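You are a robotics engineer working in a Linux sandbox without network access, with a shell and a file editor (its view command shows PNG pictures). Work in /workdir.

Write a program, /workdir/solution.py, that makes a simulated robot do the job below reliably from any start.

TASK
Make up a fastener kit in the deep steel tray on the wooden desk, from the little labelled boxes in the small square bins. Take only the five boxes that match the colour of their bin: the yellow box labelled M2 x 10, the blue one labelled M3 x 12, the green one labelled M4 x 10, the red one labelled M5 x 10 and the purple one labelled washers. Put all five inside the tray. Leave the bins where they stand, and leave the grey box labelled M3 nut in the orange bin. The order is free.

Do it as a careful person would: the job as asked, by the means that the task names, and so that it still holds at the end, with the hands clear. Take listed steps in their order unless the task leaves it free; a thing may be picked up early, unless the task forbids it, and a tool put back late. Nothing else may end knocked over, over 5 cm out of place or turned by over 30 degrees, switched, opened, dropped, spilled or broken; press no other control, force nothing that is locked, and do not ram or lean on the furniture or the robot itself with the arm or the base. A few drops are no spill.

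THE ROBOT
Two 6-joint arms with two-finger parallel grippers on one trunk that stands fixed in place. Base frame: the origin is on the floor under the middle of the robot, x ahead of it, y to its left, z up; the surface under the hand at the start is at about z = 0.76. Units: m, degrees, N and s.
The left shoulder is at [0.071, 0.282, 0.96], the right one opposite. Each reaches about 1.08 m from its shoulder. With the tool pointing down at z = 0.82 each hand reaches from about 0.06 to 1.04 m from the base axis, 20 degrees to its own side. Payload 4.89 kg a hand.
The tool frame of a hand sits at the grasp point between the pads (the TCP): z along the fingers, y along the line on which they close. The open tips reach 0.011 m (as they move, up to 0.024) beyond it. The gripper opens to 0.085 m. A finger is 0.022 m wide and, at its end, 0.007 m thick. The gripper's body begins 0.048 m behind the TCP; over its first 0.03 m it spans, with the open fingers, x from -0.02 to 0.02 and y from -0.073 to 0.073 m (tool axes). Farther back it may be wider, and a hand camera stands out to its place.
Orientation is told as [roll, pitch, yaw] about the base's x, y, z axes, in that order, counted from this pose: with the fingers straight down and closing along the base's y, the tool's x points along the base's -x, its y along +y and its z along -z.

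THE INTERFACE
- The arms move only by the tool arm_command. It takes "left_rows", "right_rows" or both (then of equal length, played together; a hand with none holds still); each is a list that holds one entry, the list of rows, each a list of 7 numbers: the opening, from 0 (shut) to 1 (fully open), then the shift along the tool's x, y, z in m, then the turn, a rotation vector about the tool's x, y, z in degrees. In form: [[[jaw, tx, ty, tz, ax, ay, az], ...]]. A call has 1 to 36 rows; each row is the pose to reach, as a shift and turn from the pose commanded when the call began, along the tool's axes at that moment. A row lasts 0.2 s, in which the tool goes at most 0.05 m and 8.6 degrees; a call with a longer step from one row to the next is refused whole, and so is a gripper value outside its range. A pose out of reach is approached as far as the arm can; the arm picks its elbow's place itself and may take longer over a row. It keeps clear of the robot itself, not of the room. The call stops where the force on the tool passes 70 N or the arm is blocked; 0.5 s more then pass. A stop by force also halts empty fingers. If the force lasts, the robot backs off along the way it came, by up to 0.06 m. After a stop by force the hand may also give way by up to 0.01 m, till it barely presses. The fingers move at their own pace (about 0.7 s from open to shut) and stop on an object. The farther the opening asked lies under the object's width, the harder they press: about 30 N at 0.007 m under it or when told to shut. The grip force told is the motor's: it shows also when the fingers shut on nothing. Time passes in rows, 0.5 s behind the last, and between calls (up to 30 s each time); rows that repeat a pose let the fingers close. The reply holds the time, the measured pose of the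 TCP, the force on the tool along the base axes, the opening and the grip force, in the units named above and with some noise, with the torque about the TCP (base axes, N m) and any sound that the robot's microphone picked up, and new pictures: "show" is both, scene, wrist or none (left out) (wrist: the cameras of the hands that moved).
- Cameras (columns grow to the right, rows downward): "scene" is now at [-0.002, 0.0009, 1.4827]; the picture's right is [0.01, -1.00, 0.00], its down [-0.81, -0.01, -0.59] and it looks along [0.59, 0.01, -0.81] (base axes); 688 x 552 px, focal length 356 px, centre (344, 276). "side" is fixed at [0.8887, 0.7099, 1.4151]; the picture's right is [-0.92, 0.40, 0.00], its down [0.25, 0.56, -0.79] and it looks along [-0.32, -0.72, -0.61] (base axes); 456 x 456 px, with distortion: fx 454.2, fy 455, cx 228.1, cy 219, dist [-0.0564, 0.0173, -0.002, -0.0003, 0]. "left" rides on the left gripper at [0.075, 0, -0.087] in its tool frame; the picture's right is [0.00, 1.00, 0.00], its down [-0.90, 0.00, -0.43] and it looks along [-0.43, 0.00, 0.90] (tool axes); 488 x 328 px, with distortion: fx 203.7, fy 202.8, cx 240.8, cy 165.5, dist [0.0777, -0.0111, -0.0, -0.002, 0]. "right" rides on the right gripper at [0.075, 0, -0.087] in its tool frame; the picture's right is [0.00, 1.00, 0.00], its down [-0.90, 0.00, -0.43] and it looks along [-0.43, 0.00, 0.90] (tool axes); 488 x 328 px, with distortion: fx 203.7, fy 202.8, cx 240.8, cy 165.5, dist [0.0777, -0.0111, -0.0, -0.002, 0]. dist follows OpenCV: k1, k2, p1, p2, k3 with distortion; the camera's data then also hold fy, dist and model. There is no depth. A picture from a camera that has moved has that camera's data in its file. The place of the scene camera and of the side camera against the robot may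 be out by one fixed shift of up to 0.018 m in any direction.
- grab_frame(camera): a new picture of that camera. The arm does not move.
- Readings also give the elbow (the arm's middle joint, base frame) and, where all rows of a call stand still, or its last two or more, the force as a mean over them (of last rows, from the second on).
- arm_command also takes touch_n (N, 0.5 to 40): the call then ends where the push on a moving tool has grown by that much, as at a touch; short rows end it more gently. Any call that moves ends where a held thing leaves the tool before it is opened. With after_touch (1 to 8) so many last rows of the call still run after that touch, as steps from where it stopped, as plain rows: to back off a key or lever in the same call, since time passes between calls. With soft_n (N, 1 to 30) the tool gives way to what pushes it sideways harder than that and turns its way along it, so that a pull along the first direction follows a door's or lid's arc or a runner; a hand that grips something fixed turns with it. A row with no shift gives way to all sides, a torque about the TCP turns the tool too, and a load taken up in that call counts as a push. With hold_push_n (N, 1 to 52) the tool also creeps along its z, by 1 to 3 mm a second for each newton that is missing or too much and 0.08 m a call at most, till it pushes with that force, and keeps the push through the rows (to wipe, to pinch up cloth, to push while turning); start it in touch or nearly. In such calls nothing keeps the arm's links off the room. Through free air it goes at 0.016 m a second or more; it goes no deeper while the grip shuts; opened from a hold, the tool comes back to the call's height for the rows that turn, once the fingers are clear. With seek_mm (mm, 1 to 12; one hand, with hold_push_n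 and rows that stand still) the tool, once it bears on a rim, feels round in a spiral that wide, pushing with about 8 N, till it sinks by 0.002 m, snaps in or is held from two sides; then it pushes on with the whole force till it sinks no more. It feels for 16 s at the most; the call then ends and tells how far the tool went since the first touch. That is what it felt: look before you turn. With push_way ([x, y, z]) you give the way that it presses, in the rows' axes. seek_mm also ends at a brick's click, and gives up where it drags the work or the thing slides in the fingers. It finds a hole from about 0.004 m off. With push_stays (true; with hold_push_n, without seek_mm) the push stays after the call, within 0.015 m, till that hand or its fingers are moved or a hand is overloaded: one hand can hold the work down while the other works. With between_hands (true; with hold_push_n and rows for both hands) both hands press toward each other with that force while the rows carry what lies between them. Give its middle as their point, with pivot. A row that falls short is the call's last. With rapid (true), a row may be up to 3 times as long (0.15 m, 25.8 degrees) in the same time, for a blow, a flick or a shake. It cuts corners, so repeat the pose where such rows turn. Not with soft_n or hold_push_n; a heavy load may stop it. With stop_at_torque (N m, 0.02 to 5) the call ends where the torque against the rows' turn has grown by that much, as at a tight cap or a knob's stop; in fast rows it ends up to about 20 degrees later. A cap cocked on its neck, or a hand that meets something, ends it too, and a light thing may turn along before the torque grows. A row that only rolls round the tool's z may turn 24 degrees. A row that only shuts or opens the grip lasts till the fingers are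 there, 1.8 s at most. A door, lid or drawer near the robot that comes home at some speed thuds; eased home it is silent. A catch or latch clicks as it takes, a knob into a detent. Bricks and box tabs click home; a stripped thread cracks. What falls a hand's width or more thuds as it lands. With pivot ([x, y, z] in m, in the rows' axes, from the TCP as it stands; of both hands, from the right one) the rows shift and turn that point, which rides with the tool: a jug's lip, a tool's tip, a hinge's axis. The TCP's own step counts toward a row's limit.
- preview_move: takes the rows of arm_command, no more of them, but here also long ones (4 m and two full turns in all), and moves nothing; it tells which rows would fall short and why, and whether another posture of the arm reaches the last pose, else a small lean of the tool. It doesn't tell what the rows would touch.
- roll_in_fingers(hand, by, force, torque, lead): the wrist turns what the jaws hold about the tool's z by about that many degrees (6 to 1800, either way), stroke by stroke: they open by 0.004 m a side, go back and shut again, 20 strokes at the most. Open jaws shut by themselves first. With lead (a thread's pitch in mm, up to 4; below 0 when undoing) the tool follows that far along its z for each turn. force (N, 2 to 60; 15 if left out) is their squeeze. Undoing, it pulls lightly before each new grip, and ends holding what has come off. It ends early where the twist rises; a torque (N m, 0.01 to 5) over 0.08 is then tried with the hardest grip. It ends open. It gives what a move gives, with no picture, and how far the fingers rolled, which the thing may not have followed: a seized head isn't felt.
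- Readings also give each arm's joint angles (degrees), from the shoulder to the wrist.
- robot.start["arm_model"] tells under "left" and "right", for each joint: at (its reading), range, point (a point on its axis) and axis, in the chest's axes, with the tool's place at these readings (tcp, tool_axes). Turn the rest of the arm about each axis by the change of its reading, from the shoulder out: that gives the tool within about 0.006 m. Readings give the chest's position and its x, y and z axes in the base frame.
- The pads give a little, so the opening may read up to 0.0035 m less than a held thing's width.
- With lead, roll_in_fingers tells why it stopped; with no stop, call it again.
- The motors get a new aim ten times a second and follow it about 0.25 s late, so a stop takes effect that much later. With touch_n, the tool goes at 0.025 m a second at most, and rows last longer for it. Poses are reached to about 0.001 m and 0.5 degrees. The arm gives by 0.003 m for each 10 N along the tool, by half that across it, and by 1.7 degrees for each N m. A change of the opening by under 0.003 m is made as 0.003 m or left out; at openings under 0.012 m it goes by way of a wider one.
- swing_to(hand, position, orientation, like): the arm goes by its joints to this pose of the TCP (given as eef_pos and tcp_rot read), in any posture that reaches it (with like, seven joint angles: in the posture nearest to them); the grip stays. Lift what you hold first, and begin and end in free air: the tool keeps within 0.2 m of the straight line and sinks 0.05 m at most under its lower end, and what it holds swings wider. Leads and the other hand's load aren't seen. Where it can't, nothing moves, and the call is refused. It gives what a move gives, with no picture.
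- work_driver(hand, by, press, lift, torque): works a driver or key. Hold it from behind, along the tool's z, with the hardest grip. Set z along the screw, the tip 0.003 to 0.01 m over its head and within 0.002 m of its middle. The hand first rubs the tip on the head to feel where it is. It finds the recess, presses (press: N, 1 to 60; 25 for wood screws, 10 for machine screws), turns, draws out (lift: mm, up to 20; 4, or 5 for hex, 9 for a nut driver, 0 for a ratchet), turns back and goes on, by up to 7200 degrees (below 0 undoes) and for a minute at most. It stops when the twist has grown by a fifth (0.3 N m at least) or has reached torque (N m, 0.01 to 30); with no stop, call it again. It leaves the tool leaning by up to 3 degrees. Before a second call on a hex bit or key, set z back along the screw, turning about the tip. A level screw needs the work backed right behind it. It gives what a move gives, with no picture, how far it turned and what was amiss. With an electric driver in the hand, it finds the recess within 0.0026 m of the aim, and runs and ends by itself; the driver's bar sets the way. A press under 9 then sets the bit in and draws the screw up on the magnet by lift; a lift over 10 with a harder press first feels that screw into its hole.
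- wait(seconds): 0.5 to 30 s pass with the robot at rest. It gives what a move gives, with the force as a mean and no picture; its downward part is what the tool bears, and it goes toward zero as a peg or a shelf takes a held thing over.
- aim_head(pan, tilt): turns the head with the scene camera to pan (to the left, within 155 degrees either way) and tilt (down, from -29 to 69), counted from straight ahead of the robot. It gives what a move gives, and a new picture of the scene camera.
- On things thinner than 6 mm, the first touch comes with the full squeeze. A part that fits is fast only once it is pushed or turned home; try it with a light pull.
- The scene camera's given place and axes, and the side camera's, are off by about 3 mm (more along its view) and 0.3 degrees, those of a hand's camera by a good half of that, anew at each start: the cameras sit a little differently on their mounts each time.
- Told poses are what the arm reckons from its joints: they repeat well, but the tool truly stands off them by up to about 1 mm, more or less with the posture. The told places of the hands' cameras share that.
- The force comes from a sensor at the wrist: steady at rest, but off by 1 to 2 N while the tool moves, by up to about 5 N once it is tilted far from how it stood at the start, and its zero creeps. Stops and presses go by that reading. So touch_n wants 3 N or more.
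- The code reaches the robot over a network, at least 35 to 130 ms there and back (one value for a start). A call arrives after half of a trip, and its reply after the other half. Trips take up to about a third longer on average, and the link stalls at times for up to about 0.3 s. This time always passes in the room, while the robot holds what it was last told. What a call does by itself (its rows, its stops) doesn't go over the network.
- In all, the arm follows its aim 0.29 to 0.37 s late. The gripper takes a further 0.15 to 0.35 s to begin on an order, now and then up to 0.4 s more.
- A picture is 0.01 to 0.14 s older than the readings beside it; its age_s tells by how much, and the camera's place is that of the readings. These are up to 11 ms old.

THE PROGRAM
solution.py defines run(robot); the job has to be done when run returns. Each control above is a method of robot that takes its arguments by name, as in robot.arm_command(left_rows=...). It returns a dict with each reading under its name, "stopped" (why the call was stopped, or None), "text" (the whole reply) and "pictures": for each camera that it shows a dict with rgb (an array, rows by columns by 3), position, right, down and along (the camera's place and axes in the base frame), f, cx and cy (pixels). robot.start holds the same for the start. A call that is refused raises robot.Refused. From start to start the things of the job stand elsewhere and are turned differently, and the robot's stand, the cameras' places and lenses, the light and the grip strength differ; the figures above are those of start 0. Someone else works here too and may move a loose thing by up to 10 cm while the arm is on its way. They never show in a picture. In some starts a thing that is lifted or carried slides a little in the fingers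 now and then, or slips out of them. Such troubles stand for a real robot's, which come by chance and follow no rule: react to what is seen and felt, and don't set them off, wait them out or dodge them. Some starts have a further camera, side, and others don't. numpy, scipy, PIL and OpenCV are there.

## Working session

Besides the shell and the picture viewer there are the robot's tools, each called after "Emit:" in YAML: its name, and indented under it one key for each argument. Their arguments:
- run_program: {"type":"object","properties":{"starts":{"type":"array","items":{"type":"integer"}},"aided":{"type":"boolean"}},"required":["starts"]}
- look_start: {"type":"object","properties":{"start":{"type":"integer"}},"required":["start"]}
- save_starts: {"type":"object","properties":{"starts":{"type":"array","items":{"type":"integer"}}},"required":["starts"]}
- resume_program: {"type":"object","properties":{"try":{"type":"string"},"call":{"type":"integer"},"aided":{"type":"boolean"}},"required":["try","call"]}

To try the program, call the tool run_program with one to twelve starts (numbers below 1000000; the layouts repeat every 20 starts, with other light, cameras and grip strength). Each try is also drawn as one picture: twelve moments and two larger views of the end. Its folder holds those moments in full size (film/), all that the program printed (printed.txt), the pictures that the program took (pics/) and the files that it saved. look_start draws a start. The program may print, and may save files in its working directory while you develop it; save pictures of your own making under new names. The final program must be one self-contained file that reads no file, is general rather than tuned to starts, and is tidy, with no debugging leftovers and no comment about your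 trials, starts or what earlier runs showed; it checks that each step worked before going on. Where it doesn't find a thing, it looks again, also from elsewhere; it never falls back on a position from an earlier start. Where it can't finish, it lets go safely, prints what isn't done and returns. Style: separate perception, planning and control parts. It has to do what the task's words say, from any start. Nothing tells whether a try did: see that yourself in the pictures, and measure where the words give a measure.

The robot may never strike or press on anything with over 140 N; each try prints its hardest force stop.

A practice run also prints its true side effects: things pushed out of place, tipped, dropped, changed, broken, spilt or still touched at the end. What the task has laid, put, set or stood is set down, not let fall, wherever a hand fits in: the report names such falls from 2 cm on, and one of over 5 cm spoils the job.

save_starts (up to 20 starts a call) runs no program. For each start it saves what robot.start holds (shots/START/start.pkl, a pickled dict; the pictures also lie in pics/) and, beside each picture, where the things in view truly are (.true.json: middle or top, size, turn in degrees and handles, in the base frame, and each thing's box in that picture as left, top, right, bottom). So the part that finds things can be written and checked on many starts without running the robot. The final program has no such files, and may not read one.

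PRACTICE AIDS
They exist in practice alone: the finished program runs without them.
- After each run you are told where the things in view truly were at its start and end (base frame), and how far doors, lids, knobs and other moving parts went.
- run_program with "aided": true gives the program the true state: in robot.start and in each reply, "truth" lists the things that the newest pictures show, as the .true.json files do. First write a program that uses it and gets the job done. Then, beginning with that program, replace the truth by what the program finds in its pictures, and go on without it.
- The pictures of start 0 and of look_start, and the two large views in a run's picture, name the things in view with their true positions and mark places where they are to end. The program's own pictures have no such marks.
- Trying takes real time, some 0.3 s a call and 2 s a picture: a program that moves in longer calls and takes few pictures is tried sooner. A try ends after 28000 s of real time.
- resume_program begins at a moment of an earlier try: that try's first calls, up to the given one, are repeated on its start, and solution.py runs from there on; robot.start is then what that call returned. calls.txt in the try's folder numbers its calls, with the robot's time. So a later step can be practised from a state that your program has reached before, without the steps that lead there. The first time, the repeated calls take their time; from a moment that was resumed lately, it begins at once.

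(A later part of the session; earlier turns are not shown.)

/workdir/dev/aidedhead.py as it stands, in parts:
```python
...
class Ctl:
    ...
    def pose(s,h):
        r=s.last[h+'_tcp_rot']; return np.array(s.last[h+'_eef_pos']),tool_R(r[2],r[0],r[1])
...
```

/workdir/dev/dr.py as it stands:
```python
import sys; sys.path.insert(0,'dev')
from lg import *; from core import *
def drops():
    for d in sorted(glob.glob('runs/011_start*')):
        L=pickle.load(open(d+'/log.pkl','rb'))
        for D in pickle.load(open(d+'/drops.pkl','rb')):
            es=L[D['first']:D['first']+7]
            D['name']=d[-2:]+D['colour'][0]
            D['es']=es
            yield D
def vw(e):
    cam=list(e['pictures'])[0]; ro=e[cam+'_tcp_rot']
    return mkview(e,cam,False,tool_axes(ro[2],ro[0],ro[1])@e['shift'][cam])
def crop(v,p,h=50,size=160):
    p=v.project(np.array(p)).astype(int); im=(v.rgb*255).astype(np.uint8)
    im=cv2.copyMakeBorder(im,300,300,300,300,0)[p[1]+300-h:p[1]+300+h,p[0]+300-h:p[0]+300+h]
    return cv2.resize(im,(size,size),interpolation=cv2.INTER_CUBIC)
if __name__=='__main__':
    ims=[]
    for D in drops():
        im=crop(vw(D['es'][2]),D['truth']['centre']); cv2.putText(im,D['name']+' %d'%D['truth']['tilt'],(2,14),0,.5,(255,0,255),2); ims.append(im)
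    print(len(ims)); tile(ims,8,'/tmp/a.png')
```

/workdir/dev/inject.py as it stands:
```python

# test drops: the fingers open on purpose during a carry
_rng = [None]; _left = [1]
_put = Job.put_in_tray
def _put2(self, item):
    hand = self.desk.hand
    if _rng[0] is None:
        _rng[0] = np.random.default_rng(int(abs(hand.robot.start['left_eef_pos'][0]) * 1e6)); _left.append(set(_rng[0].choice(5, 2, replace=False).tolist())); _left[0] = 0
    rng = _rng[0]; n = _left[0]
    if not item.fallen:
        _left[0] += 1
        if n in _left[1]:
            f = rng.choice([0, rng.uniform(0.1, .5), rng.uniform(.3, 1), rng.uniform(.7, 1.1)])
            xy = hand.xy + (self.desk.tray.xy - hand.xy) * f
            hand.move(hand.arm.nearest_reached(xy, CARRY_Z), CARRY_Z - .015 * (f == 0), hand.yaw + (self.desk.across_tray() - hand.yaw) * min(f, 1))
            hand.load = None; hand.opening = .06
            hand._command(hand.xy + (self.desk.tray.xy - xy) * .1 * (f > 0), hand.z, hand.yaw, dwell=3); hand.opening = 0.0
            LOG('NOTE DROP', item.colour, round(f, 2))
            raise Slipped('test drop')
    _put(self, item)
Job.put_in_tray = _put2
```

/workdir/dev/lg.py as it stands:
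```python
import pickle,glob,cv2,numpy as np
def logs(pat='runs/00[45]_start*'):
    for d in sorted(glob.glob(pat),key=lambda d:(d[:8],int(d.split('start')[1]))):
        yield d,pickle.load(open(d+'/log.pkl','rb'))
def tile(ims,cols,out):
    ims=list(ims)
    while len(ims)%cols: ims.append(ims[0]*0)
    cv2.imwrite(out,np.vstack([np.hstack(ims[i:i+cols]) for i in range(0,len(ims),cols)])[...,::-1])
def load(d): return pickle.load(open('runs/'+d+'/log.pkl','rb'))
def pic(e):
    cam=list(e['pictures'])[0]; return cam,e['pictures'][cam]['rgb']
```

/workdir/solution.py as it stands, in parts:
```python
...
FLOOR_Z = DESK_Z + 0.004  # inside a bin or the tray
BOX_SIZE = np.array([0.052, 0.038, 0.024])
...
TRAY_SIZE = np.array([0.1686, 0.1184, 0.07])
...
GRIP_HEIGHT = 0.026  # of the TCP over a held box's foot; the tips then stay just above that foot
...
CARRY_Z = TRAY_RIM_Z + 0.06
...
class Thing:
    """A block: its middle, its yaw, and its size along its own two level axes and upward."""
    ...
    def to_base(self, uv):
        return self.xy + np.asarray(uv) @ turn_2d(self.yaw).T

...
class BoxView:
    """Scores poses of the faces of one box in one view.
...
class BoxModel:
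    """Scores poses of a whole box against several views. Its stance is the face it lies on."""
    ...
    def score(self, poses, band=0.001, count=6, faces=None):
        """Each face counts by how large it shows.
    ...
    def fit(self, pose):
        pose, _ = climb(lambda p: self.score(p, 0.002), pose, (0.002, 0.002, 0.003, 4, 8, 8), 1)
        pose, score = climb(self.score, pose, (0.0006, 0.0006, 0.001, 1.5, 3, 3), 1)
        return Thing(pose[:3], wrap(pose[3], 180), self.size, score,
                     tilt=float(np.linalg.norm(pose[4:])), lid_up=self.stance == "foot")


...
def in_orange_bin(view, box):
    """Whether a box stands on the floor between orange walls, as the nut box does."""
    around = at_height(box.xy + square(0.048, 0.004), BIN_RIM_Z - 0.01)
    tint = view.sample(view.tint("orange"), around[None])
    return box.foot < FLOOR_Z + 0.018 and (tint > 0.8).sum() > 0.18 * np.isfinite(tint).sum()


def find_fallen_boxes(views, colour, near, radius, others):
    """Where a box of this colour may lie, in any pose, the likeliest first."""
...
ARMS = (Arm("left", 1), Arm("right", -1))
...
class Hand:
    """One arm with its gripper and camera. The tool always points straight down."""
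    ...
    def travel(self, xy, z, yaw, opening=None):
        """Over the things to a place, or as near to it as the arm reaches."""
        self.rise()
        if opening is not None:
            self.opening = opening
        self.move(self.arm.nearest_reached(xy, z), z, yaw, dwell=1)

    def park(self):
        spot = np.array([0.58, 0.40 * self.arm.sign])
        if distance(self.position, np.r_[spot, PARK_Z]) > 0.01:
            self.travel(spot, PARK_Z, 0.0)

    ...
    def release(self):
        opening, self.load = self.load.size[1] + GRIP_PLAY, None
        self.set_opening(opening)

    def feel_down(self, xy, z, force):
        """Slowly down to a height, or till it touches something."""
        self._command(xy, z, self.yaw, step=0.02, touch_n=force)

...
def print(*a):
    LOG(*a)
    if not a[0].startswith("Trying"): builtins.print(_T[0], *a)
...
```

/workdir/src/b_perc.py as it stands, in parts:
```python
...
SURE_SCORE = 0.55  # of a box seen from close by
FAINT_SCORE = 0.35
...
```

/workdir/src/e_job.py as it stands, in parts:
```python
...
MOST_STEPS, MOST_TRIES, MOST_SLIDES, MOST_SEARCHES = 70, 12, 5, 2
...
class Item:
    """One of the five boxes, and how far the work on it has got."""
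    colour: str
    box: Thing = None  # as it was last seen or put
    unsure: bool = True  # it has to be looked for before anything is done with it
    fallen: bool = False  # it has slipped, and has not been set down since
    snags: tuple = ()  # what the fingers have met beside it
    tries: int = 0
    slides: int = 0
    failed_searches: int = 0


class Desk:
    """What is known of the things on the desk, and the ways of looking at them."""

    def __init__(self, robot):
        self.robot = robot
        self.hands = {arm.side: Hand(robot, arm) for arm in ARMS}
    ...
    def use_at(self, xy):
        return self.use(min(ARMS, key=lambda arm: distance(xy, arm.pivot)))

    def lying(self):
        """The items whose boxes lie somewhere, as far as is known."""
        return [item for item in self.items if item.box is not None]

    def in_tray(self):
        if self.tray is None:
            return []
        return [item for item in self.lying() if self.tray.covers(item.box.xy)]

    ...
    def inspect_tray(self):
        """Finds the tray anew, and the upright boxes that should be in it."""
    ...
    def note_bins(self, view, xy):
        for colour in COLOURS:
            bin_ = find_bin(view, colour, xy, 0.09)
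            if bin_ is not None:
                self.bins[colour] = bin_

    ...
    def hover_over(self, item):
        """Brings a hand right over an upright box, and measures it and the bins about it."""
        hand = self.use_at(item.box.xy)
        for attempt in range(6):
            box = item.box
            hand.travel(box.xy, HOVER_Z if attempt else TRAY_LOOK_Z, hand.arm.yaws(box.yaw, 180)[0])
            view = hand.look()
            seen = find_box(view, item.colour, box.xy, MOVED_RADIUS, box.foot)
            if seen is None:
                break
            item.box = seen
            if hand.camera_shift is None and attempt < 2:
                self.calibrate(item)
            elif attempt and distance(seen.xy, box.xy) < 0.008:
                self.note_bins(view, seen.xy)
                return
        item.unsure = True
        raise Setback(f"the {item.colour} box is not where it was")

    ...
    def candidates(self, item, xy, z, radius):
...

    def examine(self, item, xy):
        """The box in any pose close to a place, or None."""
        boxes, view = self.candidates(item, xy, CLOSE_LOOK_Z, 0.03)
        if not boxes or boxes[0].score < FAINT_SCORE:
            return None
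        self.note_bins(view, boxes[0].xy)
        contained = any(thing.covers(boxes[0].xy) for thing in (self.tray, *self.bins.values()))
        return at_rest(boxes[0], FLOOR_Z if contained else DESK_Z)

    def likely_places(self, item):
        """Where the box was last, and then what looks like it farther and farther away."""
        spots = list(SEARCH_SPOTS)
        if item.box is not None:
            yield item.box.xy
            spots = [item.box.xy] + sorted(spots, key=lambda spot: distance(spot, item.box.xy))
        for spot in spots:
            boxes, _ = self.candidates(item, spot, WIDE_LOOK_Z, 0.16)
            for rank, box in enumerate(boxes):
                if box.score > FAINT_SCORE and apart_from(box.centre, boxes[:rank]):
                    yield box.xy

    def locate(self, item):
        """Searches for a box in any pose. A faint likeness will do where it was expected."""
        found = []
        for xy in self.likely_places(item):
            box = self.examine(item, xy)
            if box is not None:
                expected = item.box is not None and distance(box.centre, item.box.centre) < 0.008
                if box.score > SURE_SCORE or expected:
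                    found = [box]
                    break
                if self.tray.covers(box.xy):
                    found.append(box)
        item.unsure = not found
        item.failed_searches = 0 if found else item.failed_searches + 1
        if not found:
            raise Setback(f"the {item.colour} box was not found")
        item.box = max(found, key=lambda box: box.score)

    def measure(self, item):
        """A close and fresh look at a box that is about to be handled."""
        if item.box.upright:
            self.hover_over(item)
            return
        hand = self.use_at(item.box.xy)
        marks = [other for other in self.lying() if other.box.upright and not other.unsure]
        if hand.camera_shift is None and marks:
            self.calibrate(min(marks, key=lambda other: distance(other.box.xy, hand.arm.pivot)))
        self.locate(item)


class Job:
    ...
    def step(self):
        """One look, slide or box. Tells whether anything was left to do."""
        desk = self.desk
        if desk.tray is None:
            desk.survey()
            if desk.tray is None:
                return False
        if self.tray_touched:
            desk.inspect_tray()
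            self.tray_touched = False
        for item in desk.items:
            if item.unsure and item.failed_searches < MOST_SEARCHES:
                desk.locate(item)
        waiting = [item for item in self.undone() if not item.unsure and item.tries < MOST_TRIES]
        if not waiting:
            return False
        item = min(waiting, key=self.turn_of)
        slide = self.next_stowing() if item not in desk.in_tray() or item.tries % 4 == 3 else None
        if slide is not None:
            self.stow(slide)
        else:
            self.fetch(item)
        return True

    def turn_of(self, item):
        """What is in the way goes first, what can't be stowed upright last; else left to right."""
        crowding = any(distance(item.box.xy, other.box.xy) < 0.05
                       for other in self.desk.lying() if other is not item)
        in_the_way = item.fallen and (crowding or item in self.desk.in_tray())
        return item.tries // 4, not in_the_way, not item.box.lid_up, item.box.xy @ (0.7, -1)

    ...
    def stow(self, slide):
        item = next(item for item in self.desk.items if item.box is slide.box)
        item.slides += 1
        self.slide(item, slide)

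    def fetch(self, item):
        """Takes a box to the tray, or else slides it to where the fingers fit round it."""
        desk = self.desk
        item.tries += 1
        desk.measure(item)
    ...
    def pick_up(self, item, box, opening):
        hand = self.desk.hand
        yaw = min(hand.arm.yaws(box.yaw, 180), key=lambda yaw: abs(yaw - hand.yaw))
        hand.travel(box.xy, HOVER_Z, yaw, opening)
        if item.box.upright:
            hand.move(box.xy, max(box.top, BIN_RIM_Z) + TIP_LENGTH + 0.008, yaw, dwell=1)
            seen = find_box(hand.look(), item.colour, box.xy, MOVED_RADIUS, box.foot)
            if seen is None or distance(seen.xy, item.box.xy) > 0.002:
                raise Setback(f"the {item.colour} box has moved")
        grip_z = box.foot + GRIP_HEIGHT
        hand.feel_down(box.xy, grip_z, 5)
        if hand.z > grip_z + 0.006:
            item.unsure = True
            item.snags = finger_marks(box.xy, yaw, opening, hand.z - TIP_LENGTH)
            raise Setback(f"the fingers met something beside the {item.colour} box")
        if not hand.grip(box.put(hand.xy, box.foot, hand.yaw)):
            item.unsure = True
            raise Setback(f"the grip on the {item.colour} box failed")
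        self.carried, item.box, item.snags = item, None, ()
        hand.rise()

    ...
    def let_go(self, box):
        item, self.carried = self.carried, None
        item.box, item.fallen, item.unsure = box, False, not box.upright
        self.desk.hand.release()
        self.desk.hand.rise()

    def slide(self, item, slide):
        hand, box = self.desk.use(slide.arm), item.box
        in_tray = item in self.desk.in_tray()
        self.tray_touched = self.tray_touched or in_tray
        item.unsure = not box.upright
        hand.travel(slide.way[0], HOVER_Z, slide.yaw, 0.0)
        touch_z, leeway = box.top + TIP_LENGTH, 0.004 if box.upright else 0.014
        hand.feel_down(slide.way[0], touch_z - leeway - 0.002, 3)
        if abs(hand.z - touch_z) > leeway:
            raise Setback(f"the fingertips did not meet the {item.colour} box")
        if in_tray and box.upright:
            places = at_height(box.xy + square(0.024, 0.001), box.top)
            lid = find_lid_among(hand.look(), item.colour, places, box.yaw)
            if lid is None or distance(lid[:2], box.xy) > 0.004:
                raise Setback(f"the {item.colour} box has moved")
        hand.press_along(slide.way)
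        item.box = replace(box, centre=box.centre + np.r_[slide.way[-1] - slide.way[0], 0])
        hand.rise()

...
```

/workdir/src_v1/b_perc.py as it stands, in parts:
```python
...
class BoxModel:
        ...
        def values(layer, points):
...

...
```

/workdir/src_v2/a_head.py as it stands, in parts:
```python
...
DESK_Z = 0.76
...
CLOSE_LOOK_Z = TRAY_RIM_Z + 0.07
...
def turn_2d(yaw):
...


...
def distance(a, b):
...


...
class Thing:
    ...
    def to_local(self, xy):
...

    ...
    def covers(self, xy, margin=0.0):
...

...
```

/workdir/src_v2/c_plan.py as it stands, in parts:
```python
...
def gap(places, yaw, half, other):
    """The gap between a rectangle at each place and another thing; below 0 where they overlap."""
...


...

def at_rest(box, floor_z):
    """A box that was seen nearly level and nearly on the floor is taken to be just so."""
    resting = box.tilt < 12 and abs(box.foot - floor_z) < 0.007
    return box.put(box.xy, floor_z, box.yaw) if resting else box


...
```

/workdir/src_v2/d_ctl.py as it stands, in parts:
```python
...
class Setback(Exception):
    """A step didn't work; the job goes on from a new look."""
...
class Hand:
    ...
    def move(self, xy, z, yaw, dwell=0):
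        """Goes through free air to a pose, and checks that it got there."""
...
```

View /tmp/a.png

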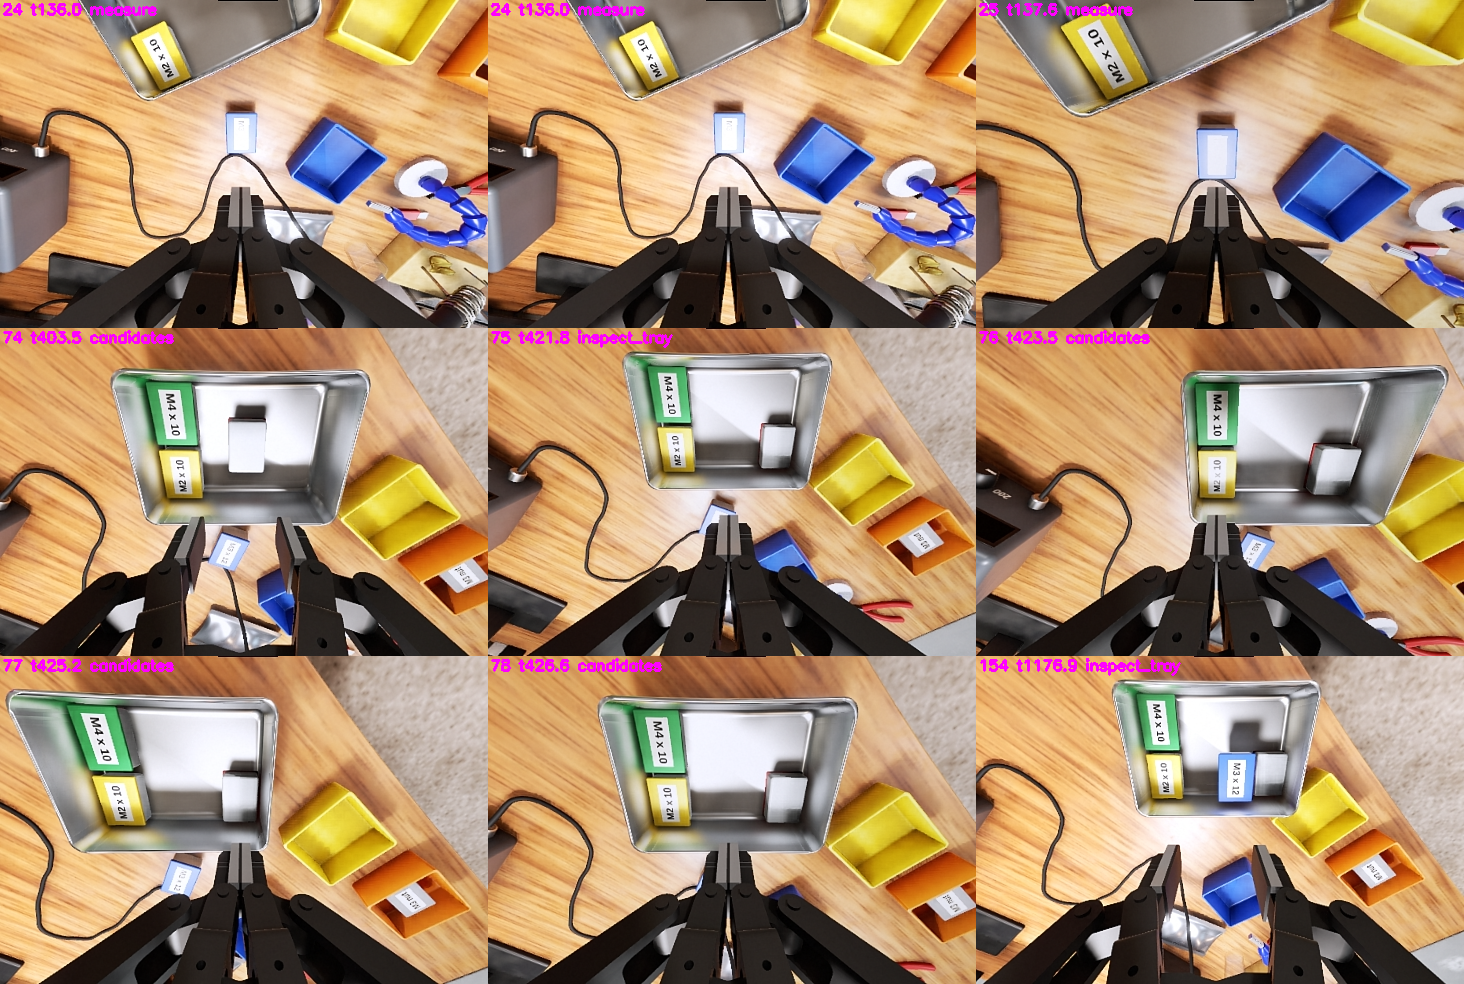

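```bash
cd /workdir; awk '$2>1160' runs/013_start72/calls.txt; cat > /tmp/exp.py <<'E'

def run(robot):
    hand = Hand(robot, ARMS[0])
    hand.opening = 0.0
    hand.reply = robot.wait(seconds=0.5)
    print(hand.position, hand.width)
    tray = Thing(np.array([0.713, 0.05, .795]), -45.0, TRAY_SIZE)
    hand.load = Thing(np.zeros(3), 0, BOX_SIZE)
    xy = tray.to_base((-0.01, -0.027))
    hand.travel(xy, CARRY_Z, 45)
    hand.feel_down(xy, FLOOR_Z + GRIP_HEIGHT - .005, 4)
    print(hand.position)
    hand.release(); hand.park()
E
cat src/[a-e]_*.py /tmp/exp.py > solution.py
cat > dev/e11.py <<'E'
import sys,time; sys.path.insert(0,'dev')
from dr import *
L=load('013_start72'); vs=[vw(L[i]) for i in (76,77,78)]
t=[o for o in L[78]['truth'] if o['name']=='screw box' and o['tilt']>100][0]; print(t)
oth=[Thing(np.array(o['centre']),0,BOX_SIZE) for o in L[78]['truth'] if o['name']=='screw box' and o['tilt']<100]
for b in find_fallen_boxes(vs,'red',np.array(t['centre'][:2]),.03,oth): print(b)
m=BoxModel([BoxView(v,'red') for v in vs],'lid')
p=np.r_[t['centre'],t['yaw'],0,0]
print(m.score(p[None]),m.fit(p), in_orange_bin(vs[-1],m.fit(p)))
E
python dev/e11.py
```

```text
410 1161.7 s arm_command
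411 1163.7 s arm_command
412 1165.1 s arm_command
413 1166.9 s arm_command
414 1166.9 s grab_frame
415 1168.9 s arm_command
416 1172.9 s arm_command
417 1174.3 s arm_command
418 1175.5 s arm_command
419 1176.9 s arm_command
420 1177.0 s grab_frame
421 1180.4 s arm_command
{'name': 'screw box', 'centre': [0.718, 0.083, 0.776], 'size': [0.052, 0.038, 0.024], 'yaw': -138.0, 'tilt': 180, 'foot_top_z': [0.764, 0.788]}
Thing(centre=array([0.708 , 0.0833, 0.775 ]), yaw=np.float64(-47.0), size=array([0.052, 0.038, 0.024]), score=0.2947250437130126, tilt=0.0, lid_up=False)
Thing(centre=array([0.7144    , 0.0821    , 0.77790501]), yaw=np.float64(47.0), size=array([0.052, 0.038, 0.024]), score=0.27540418286601753, tilt=17.902513789968157, lid_up=True)
Thing(centre=array([0.718 , 0.0834, 0.773 ]), yaw=np.float64(41.0), size=array([0.052, 0.038, 0.024]), score=0.26945484730619623, tilt=1.5, lid_up=False)
Thing(centre=array([0.7107, 0.0753, 0.775 ]), yaw=np.float64(77.75), size=array([0.052, 0.038, 0.024]), score=0.26450707526578754, tilt=0.0, lid_up=True)
Thing(centre=array([0.7107, 0.0753, 0.775 ]), yaw=np.float64(77.75), size=array([0.052, 0.038, 0.024]), score=0.2645070751596132, tilt=0.0, lid_up=True)
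Thing(centre=array([0.7084, 0.0724, 0.773 ]), yaw=np.float64(-26.5), size=array([0.052, 0.038, 0.024]), score=0.256182173985062, tilt=0.0, lid_up=True)
Thing(centre=array([0.7087, 0.0727, 0.773 ]), yaw=np.float64(-26.75), size=array([0.052, 0.038, 0.024]), score=0.2561086172542119, tilt=0.0, lid_up=True)
Thing(centre=array([0.7203, 0.0619, 0.8095]), yaw=np.float64(42.75), size=array([0.052, 0.038, 0.024]), score=0.25015219567897606, tilt=0.0, lid_up=True)
Thing(centre=array([0.7107   , 0.0747   , 0.7749055]), yaw=np.float64(-18.5), size=array([0.052, 0.038, 0.024]), score=0.24906242996939257, tilt=0.0, lid_up=True)
Thing(centre=array([0.7263    , 0.0794    , 0.79076732]), yaw=np.float64(45.75), size=array([0.052, 0.024, 0.038]), score=0.21442697599253585, tilt=38.82331773560833, lid_up=False)
Thing(centre=array([0.723 , 0.0533, 0.828 ]), yaw=np.float64(-52.0), size=array([0.024, 0.038, 0.052]), score=0.1996624393619493, tilt=0.0, lid_up=False)
[0.23570012] Thing(centre=array([0.718 , 0.0834, 0.773 ]), yaw=np.float64(40.75), size=array([0.052, 0.038, 0.024]), score=0.26950174043854436, tilt=1.5, lid_up=False) False
```

Emit:
resume_program:
  try: "013_start72"
  call: 414
  aided: true

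```text
start 72: the program ran to its end; ended at 1181 s after 7 calls; force stops 0; side effects: screws was dropped, not set down; screw box was let fall 10 cm into its place; picture: runs/014_start72/film.png
truly, at the start (base frame, m): screw box middle [0.68, 0.19, 0.776], turned -90.0 degrees; ultrasonic tank middle [0.741, 0.024, 0.795], turned 132.0 degrees; screw box middle [0.82, 0.19, 0.776], turned -90.0 degrees; screw box middle [0.68, -0.19, 0.776], turned -90.0 degrees; screw box middle [0.68, -0.33, 0.776], turned -90.0 degrees; washer box middle [0.8, -0.26, 0.776], turned -90.0 degrees; nut box middle [0.67, 0.33, 0.776], turned -90.0 degrees; printed bin middle [0.68, 0.19, 0.78], turned -90.0 degrees; printed bin middle [0.67, 0.33, 0.78], turned -90.0 degrees; printed bin middle [0.68, -0.33, 0.78], turned -90.0 degrees; printed bin middle [0.82, 0.19, 0.78], turned -90.0 degrees; printed bin middle [0.68, -0.19, 0.78], turned -90.0 degrees; gooseneck holder middle [0.843, 0.339, 0.801], turned -90.0 degrees; soldering iron middle [0.941, 0.413, 0.869], turned -6.0 degrees; printed bin middle [0.8, -0.26, 0.78], turned -90.0 degrees
truly, at the end (base frame, m): screw box middle [0.776, 0.028, 0.776], turned -135.0 degrees; ultrasonic tank middle [0.713, 0.052, 0.795], turned 135.0 degrees; screw box middle [0.687, 0.038, 0.776], turned 45.0 degrees; screw box middle [0.736, -0.012, 0.776], turned 45.0 degrees; screw box middle [0.687, 0.114, 0.776], turned -135.0 degrees; washer box middle [0.716, 0.091, 0.776], turned 45.0 degrees; nut box middle [0.67, 0.33, 0.776], turned -90.0 degrees; printed bin middle [0.67, 0.33, 0.78], turned -90.0 degrees; printed bin middle [0.68, -0.33, 0.78], turned -90.0 degrees; printed bin middle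 [0.679, 0.196, 0.78], turned -88.0 degrees; printed bin middle [0.68, -0.19, 0.78], turned -90.0 degrees; needle-nose pliers middle [0.806, 0.448, 0.765], turned -140.0 degrees; gooseneck holder middle [0.843, 0.339, 0.801], turned -90.0 degrees; printed bin middle [0.8, -0.26, 0.78], turned -90.0 degrees; soldering iron middle [0.941, 0.413, 0.869], turned -6.0 degrees; usb stick middle [0.884, 0.399, 0.764], turned 110.0 degrees
truly, parts that move: soldering station heat dial turns from 0 (shut) to 180 (open) degrees: 0 at the start, 0 to 0 on the way, 0 at the end; soldering station power switch turns from -12 (shut) to 12 (open) degrees: -12 at the start, -12 to -12 on the way, -12 at the end; test cradle clamp turns from 0 (shut) to 105 (open) degrees: 105 at the start, 105 to 105 on the way, 105 at the end
[0.7454 0.0819 0.9454] 0.0376
[0.6874 0.0378 0.7901]
```

```bash
cd /workdir; awk '$2>380 && $2<424' runs/013_start72/calls.txt | tr '\n' ';'; cat > /tmp/exp.py <<'E'

def run(robot):
    robot.wait(seconds=0.5)
E
cat src/[a-e]_*.py /tmp/exp.py > solution.py
```

```text
190 380.6 s arm_command;191 382.7 s arm_command;192 384.1 s arm_command;193 386.6 s arm_command;194 386.8 s grab_frame;195 388.6 s arm_command;196 393.6 s arm_command;197 395.7 s arm_command;198 397.1 s arm_command;199 398.5 s arm_command;200 398.5 s grab_frame;201 400.3 s arm_command;202 400.4 s grab_frame;203 401.9 s arm_command;204 402.1 s grab_frame;205 403.5 s arm_command;206 403.5 s grab_frame;207 411.7 s arm_command;208 415.4 s arm_command;209 416.6 s arm_command;210 419.2 s arm_command;211 420.4 s arm_command;212 421.8 s arm_command;213 421.8 s grab_frame;214 423.5 s arm_command;215 423.6 s grab_frame;
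```

Emit:
resume_program:
  try: "013_start72"
  call: 213
  aided: true

```text
start 72: the program ran to its end; ended at 423 s after 1 calls; force stops 0; side effects: screws was dropped, not set down; screws was dropped, not set down; screw box was let fall 9 cm into its place; screw box was let fall 10 cm into its place; picture: runs/015_start72/film.png
truly, at the start (base frame, m): screw box middle [0.68, 0.19, 0.776], turned -90.0 degrees; ultrasonic tank middle [0.741, 0.024, 0.795], turned 132.0 degrees; screw box middle [0.82, 0.19, 0.776], turned -90.0 degrees; screw box middle [0.68, -0.19, 0.776], turned -90.0 degrees; screw box middle [0.68, -0.33, 0.776], turned -90.0 degrees; washer box middle [0.8, -0.26, 0.776], turned -90.0 degrees; nut box middle [0.67, 0.33, 0.776], turned -90.0 degrees; printed bin middle [0.68, 0.19, 0.78], turned -90.0 degrees; printed bin middle [0.67, 0.33, 0.78], turned -90.0 degrees; printed bin middle [0.68, -0.33, 0.78], turned -90.0 degrees; printed bin middle [0.82, 0.19, 0.78], turned -90.0 degrees; printed bin middle [0.68, -0.19, 0.78], turned -90.0 degrees; gooseneck holder middle [0.843, 0.339, 0.801], turned -90.0 degrees; soldering iron middle [0.941, 0.413, 0.869], turned -6.0 degrees; printed bin middle [0.8, -0.26, 0.78], turned -90.0 degrees
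truly, at the end (base frame, m): screw box middle [0.801, -0.002, 0.776], turned -137.0 degrees; ultrasonic tank middle [0.74, 0.023, 0.795], turned 133.0 degrees; screw box middle [0.848, 0.102, 0.772], turned 21.0 degrees; screw box middle [0.76, -0.041, 0.776], turned 43.0 degrees; screw box middle [0.718, 0.083, 0.776], turned -138.0 degrees; washer box middle [0.8, -0.26, 0.776], turned -90.0 degrees; nut box middle [0.67, 0.33, 0.776], turned -90.0 degrees; iron cord middle [0.954, 0.077, 0.795]; printed bin middle [0.68, 0.19, 0.78], turned -90.0 degrees; printed bin middle [0.842, 0.228, 0.78], turned -101.0 degrees; printed bin middle [0.68, -0.19, 0.78], turned -90.0 degrees; printed bin middle [0.68, -0.33, 0.78], turned -90.0 degrees; soldering station heat dial middle [0.956, -0.166, 0.788], turned to 0.0 degrees (shut 0.0, open 180.0); parts bag middle [0.985, 0.24, 0.77], turned -75.0 degrees; soldering station power switch middle [0.96, -0.204, 0.819], turned to -12.0 degrees (shut -12.0, open 12.0); printed bin middle [0.67, 0.33, 0.78], turned -90.0 degrees
truly, parts that move: soldering station heat dial turns from 0 (shut) to 180 (open) degrees: 0 at the start, 0 to 0 on the way, 0 at the end; soldering station power switch turns from -12 (shut) to 12 (open) degrees: -12 at the start, -12 to -12 on the way, -12 at the end
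```

```bash
cd /workdir; cat > dev/e12.py <<'E'
import sys,re; sys.path.insert(0,'dev')
from dr import *
for d in sorted(glob.glob('runs/01[023]_start*')):
    L=open(d+'/detail.txt').read().splitlines()
    trays=[l for l in L if ' tray [' in l]
    def tray(l):
        m=re.search(r'tray \[\s*(\S+)\s+(\S+?)\s*\] (\S+)',l); return Thing(np.array([float(m[1]),float(m[2]),0]),float(m[3]),TRAY_SIZE)
    if not trays: continue
    for i,l in enumerate(L):
        if 'DROP' in l or 'slipped out' in l:
            ex=[re.search(r'examine (\w+) \[(\S+), (\S+)\].*',x) for x in L[i:] if re.search(r'examine \w+ \[',x)]
            if not ex: continue
            m=ex[0]; xy=np.array([int(m[2]),int(m[3])])/1e3; T=tray(trays[-1] if 'start72' not in d else trays[0])
            if T.covers(xy):
                c=m[1][0]; P=[re.search(r' %s (\[.*?\])'%c,x.split('|')[1]) for x in L[i:] if ' tray [' in x]
                print(d[-11:],m[1],'landed',(T.to_local(xy)*1e3).round(),m[0][-40:],[p[1] for p in P if p])
E
python dev/e12.py
```

```text
012_start61 yellow landed [ 29. -21.]  43] y-48 h38 f0 t0 s0.57 e[1, -1, 0]T87 ['[31, -8]', '[31, -1]', '[0, 0]', '[-67, 28]', '[-68, 25]', '[-68, 25]', '[-68, 25]', '[-68, 25]', '[-68, 26]', '[-68, 26]', '[-69, 25]', '[-68, 26]', '[-68, 25]', '[-68, 25]', '[-69, 25]']
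012_start65 yellow landed [-1. -3.] 51, 15] y-26 h24U f0 t0 s0.78 e[0, 0, 0] ['[0, 0]', '[59, -27]', '[59, -27]', '[59, -27]', '[59, -27]', '[59, -27]', '[59, -27]', '[59, -27]', '[59, -27]', '[59, -27]', '[59, -27]', '[59, -27]', '[60, -27]']
013_start66 blue landed [-2. 16.] 48, 117] y76 h24U f0 t0 s0.78 e[0, 0, 0] ['[-8, 1]', '[-60, 27]', '[-60, 28]', '[-59, 27]', '[-60, 27]', '[-60, 27]', '[-60, 27]', '[-60, 27]', '[-59, 27]', '[-60, 27]']
013_start69 blue landed [ 1. 21.] [788, 7] y48 h24U f0 t0 s0.78 e[0, 1, 0] ['[-8, 1]', '[-59, 27]', '[-59, 28]', '[-59, 27]', '[-59, 27]', '[-59, 27]', '[-59, 28]', '[-59, 27]', '[-60, 27]', '[-59, 27]']
013_start70 blue landed [  8. -19.] 86, 46] y37 h24U f0 t0 s0.81 e[0, -1, 0] ['[-7, 0]', '[-60, 29]', '[-59, 28]', '[-60, 29]', '[-60, 28]', '[-60, 29]', '[-60, 28]', '[-60, 28]', '[-60, 28]', '[-59, 28]', '[-60, 28]', '[-60, 29]', '[-60, 28]', '[-60, 28]']
013_start70 green landed [ 65. -25.] , -3] y41 h52 f0 t0 s0.72 e[1, -1, 0]T87 ['[22, -24]', '[0, -22]', '[-60, -41]', '[-60, -42]', '[-55, -43]', '[-55, -43]', '[-55, -42]', '[-56, -42]', '[-57, -41]', '[-55, -43]', '[-55, -42]']
013_start71 yellow landed [17.  2.] , -26] y-82 h24U f0 t0 s0.83 e[0, -1, 0] ['[1, -1]', '[58, -27]', '[57, -27]', '[57, -27]', '[57, -27]', '[58, -27]', '[58, -27]', '[58, -27]', '[58, -27]', '[58, -27]', '[58, -27]', '[58, -27]', '[58, -27]']
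013_start72 red landed [-31.  12.] 53] y-74 h24 f0 t0 s0.69 e[0, -1, 0]T180 ['[-38, 0]', '[-6, 0]', '[-59, 27]', '[-12, -28]', '[-12, -27]', '[-4, -28]', '[1, -28]', '[5, -29]', '[15, -29]', '[26, -29]', '[25, -28]', '[25, -27]']
```

```bash
cd /workdir; python - <<'E'
def sub(p,old,new):
    s=open(p).read(); assert s.count(old)==1,(p,old,s.count(old)); open(p,'w').write(s.replace(old,new))
P='src/c_plan.py'; J='src/e_job.py'
sub(P,'''def at_rest(box, floor_z):''','''def is_borne(box, others):
    """Whether a box lies on the floor or on one of the others, rather than in the air."""
    tops = [other.top for other in others if gap(box.xy, box.yaw, box.half, other) < 0]
    return box.foot < max([FLOOR_Z] + tops) + 0.014


def lies_like(box, other):
    """Whether two sightings of a box agree in place, stance and turn."""
    if other is None or box.lid_up != other.lid_up or box.size[2] != other.size[2]:
        return False
    extent = np.abs(turn_2d(box.yaw - other.yaw)) @ box.half
    return distance(box.centre, other.centre) < 0.008 and np.abs(extent - other.half).max() < 0.006


def at_rest(box, floor_z):''')
sub(J,'''    snags: tuple = ()''','''    faint: bool = False  # a single picture has failed to show it
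    snags: tuple = ()''')
sub(J,'''        item.unsure = True
        raise Setback(f"the {item.colour} box is not where it was")''','''        item.unsure = item.faint = True
        raise Setback(f"the {item.colour} box was not seen where it was")''')
s=open(J).read()
old=s[s.index("    def examine(self"):s.index("    def likely_places")]
sub(J,old,'''    def examine(self, item, xy):
        """The box in any pose close to a place, or None. The expected pose needs less proof."""
        boxes, view = self.candidates(item, xy, CLOSE_LOOK_Z, 0.03)
        belief, box = max(((box.score + 0.15 * lies_like(box, item.box), box) for box in boxes),
                          key=lambda pair: pair[0], default=(0.0, None))
        if belief < FAINT_SCORE:
            return None
        self.note_bins(view, box.xy)
        contained = any(thing.covers(box.xy) for thing in (self.tray, *self.bins.values()))
        return at_rest(box, FLOOR_Z if contained else DESK_Z)

''')
old=s[s.index("    def locate(self"):s.index("        item.unsure = not found")]
sub(J,old,'''    def locate(self, item):
        """Searches for a box in any pose.

        A faint likeness will do where the box was expected, and for want of a better one where
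        it may have fallen onto the tray's bright steel.
        """
        packed = [other.box for other in self.in_tray() if other is not item]
        found = []
        for xy in self.likely_places(item):
            box = self.examine(item, xy)
            if box is None:
                continue
            if box.score > SURE_SCORE or lies_like(box, item.box):
                found = [box]
                break
            if item.fallen and self.tray.covers(box.xy) and is_borne(box, packed):
                found.append(box)
''')
sub(J,'''        if item.box.upright:
            self.hover_over(item)
            return
        hand = self.use_at(item.box.xy)
        marks = [other for other in self.lying() if other.box.upright and not other.unsure]
''','''        if item.plain:
            self.hover_over(item)
            return
        hand = self.use_at(item.box.xy)
        marks = [other for other in self.lying() if other.plain and not other.unsure]
''')
sub(J,'''    failed_searches: int = 0

''','''    failed_searches: int = 0

    @property
    def plain(self):
        """Whether one picture from above is enough to find it."""
        return self.box.upright and not self.faint

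''')
sub(J,'''        if item.box.upright:
            hand.move(box.xy, max''','''        if item.plain:
            hand.move(box.xy, max''')
sub(J,'''            if seen is None or distance(seen.xy, item.box.xy) > 0.002:
                raise Setback(f"the {item.colour} box has moved")
''','''            item.faint = seen is None
            if seen is None or distance(seen.xy, item.box.xy) > 0.002:
                raise Setback(f"the {item.colour} box is not under the fingers")
''')
sub(J,'''        if in_tray and box.upright:
''','''        if in_tray and item.plain:
''')
sub(J,'''            if lid is None or distance(lid[:2], box.xy) > 0.004:
                raise Setback(f"the {item.colour} box has moved")
''','''            item.faint = lid is None
            if lid is None or distance(lid[:2], box.xy) > 0.004:
                raise Setback(f"the {item.colour} box is not under the fingertips")
''')
sub(J,'''        item.slides += 1
        self.slide(item, slide)
''','''        item.slides += 1
        tray_xy = self.desk.tray.xy
        self.slide(item, slide)
        self.check_tray()
        if distance(self.desk.tray.xy, tray_xy) > 0.004:  # the box is blocked and pushes the tray
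            item.slides = MOST_SLIDES
''')
sub(J,'''        if self.tray_touched:
            desk.inspect_tray()
            self.tray_touched = False
        for item''','''        self.check_tray()
        for item''')
sub(J,'''    def turn_of(self, item):''','''    def check_tray(self):
        if self.tray_touched:
            self.desk.inspect_tray()
            self.tray_touched = False

    def turn_of(self, item):''')
sub(J,'''        item.box, item.fallen, item.unsure = box, False, not box.upright
''','''        item.box, item.unsure = box, not box.upright
        item.fallen = item.faint = False
''')
E
awk 'length>100' src/*.py; dev/build.sh dev/inject.py; cut -c1-200 runs/013_start70/detail.txt | sed -n 1,200p | grep -v " tray " | tail -42
```

```text
1517 solution.py
161.4 Trying again: test drop.
173.2 NOTE examine green [715, -3] y41 h52 f0 t0 s0.72 e[1, -1, 0]T87
189.2 NOTE examine green [714, -1] y44 h52 f0 t0 s0.69 e[0, 1, 0]T87
189.2 measure green [714, -1] y44 h52 f0 t0 s0.69 e[0, 1, 0]T87
189.2 grip None
189.2 NOTE nudge ([-24.0, 33.0], [0.0, 0.0])
207.8 slid green
221.2 NOTE examine green [691, 30] y42 h52 f0 t0 s0.77 e[0, 0, 0]T87
232.3 NOTE examine green [693, 31] y41 h52 f0 t0 s0.77 e[2, 1, 0]T87
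232.3 measure green [693, 31] y41 h52 f0 t0 s0.77 e[2, 1, 0]T87
232.3 grip (np.float64(0.044), 3.0)
246.4 shut True 0.0382
256.3 set green True 1.4 
265.6 NOTE examine green [679, 48] y38 h52 f0 t0 s0.74 e[1, 0, 0]T87
284.2 slid green
292.7 NOTE examine green [633, 77] y38 h52 f0 t0 s0.65 e[2, -1, 0]T87
309.5 slid green
317.9 NOTE examine green [629, 83] y38 h52 f0 t0 s0.57 e[2, 1, 0]T87
332.7 measure red [679, -279] y-90 h24U f0 t0 s0.87 e[-1, 1, 0]
332.7 grip (np.float64(0.044), 2.9)
341.2 shut True 0.0374
342.6 STOPPED stopped in row 3 (right hand): the held thing left the tool; the commanded pose is now the measured one
342.6 Trying again: a box slipped out of the fingers.
347.1 NOTE examine red [665, -280] y71 h24U f0 t0 s0.85 e[0, 2, 0]
354.9 measure red [665, -281] y70 h24U f0 t0 s0.85 e[0, 1, 0]
354.9 grip None
354.9 NOTE nudge ([13.0, 9.0], [0.0, 0.0])
366.7 slid red
371.8 measure red [678, -272] y70 h24U f0 t0 s0.84 e[0, 1, 0]
371.8 grip (np.float64(0.044), 1.5)
379.7 shut True 0.0374
392.7 set red True 3.1 
411.2 slid red
423.8 slid green
438.8 NOTE examine green [629, 82] y38 h52 f0 t0 s0.60 e[2, 0, 0]T87
455.1 slid green
463.6 NOTE examine green [629, 82] y37 h52 f0 t0 s0.59 e[1, 0, 0]T87
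477.7 measure purple [799, -209] y-90 h24U f0 t0 s0.85 e[-1, 1, 0]
477.7 grip (np.float64(0.044), 3.5)
486.1 shut True 0.0374
498.6 set purple True 3.1 
507.8 All five boxes are in the tray.
```

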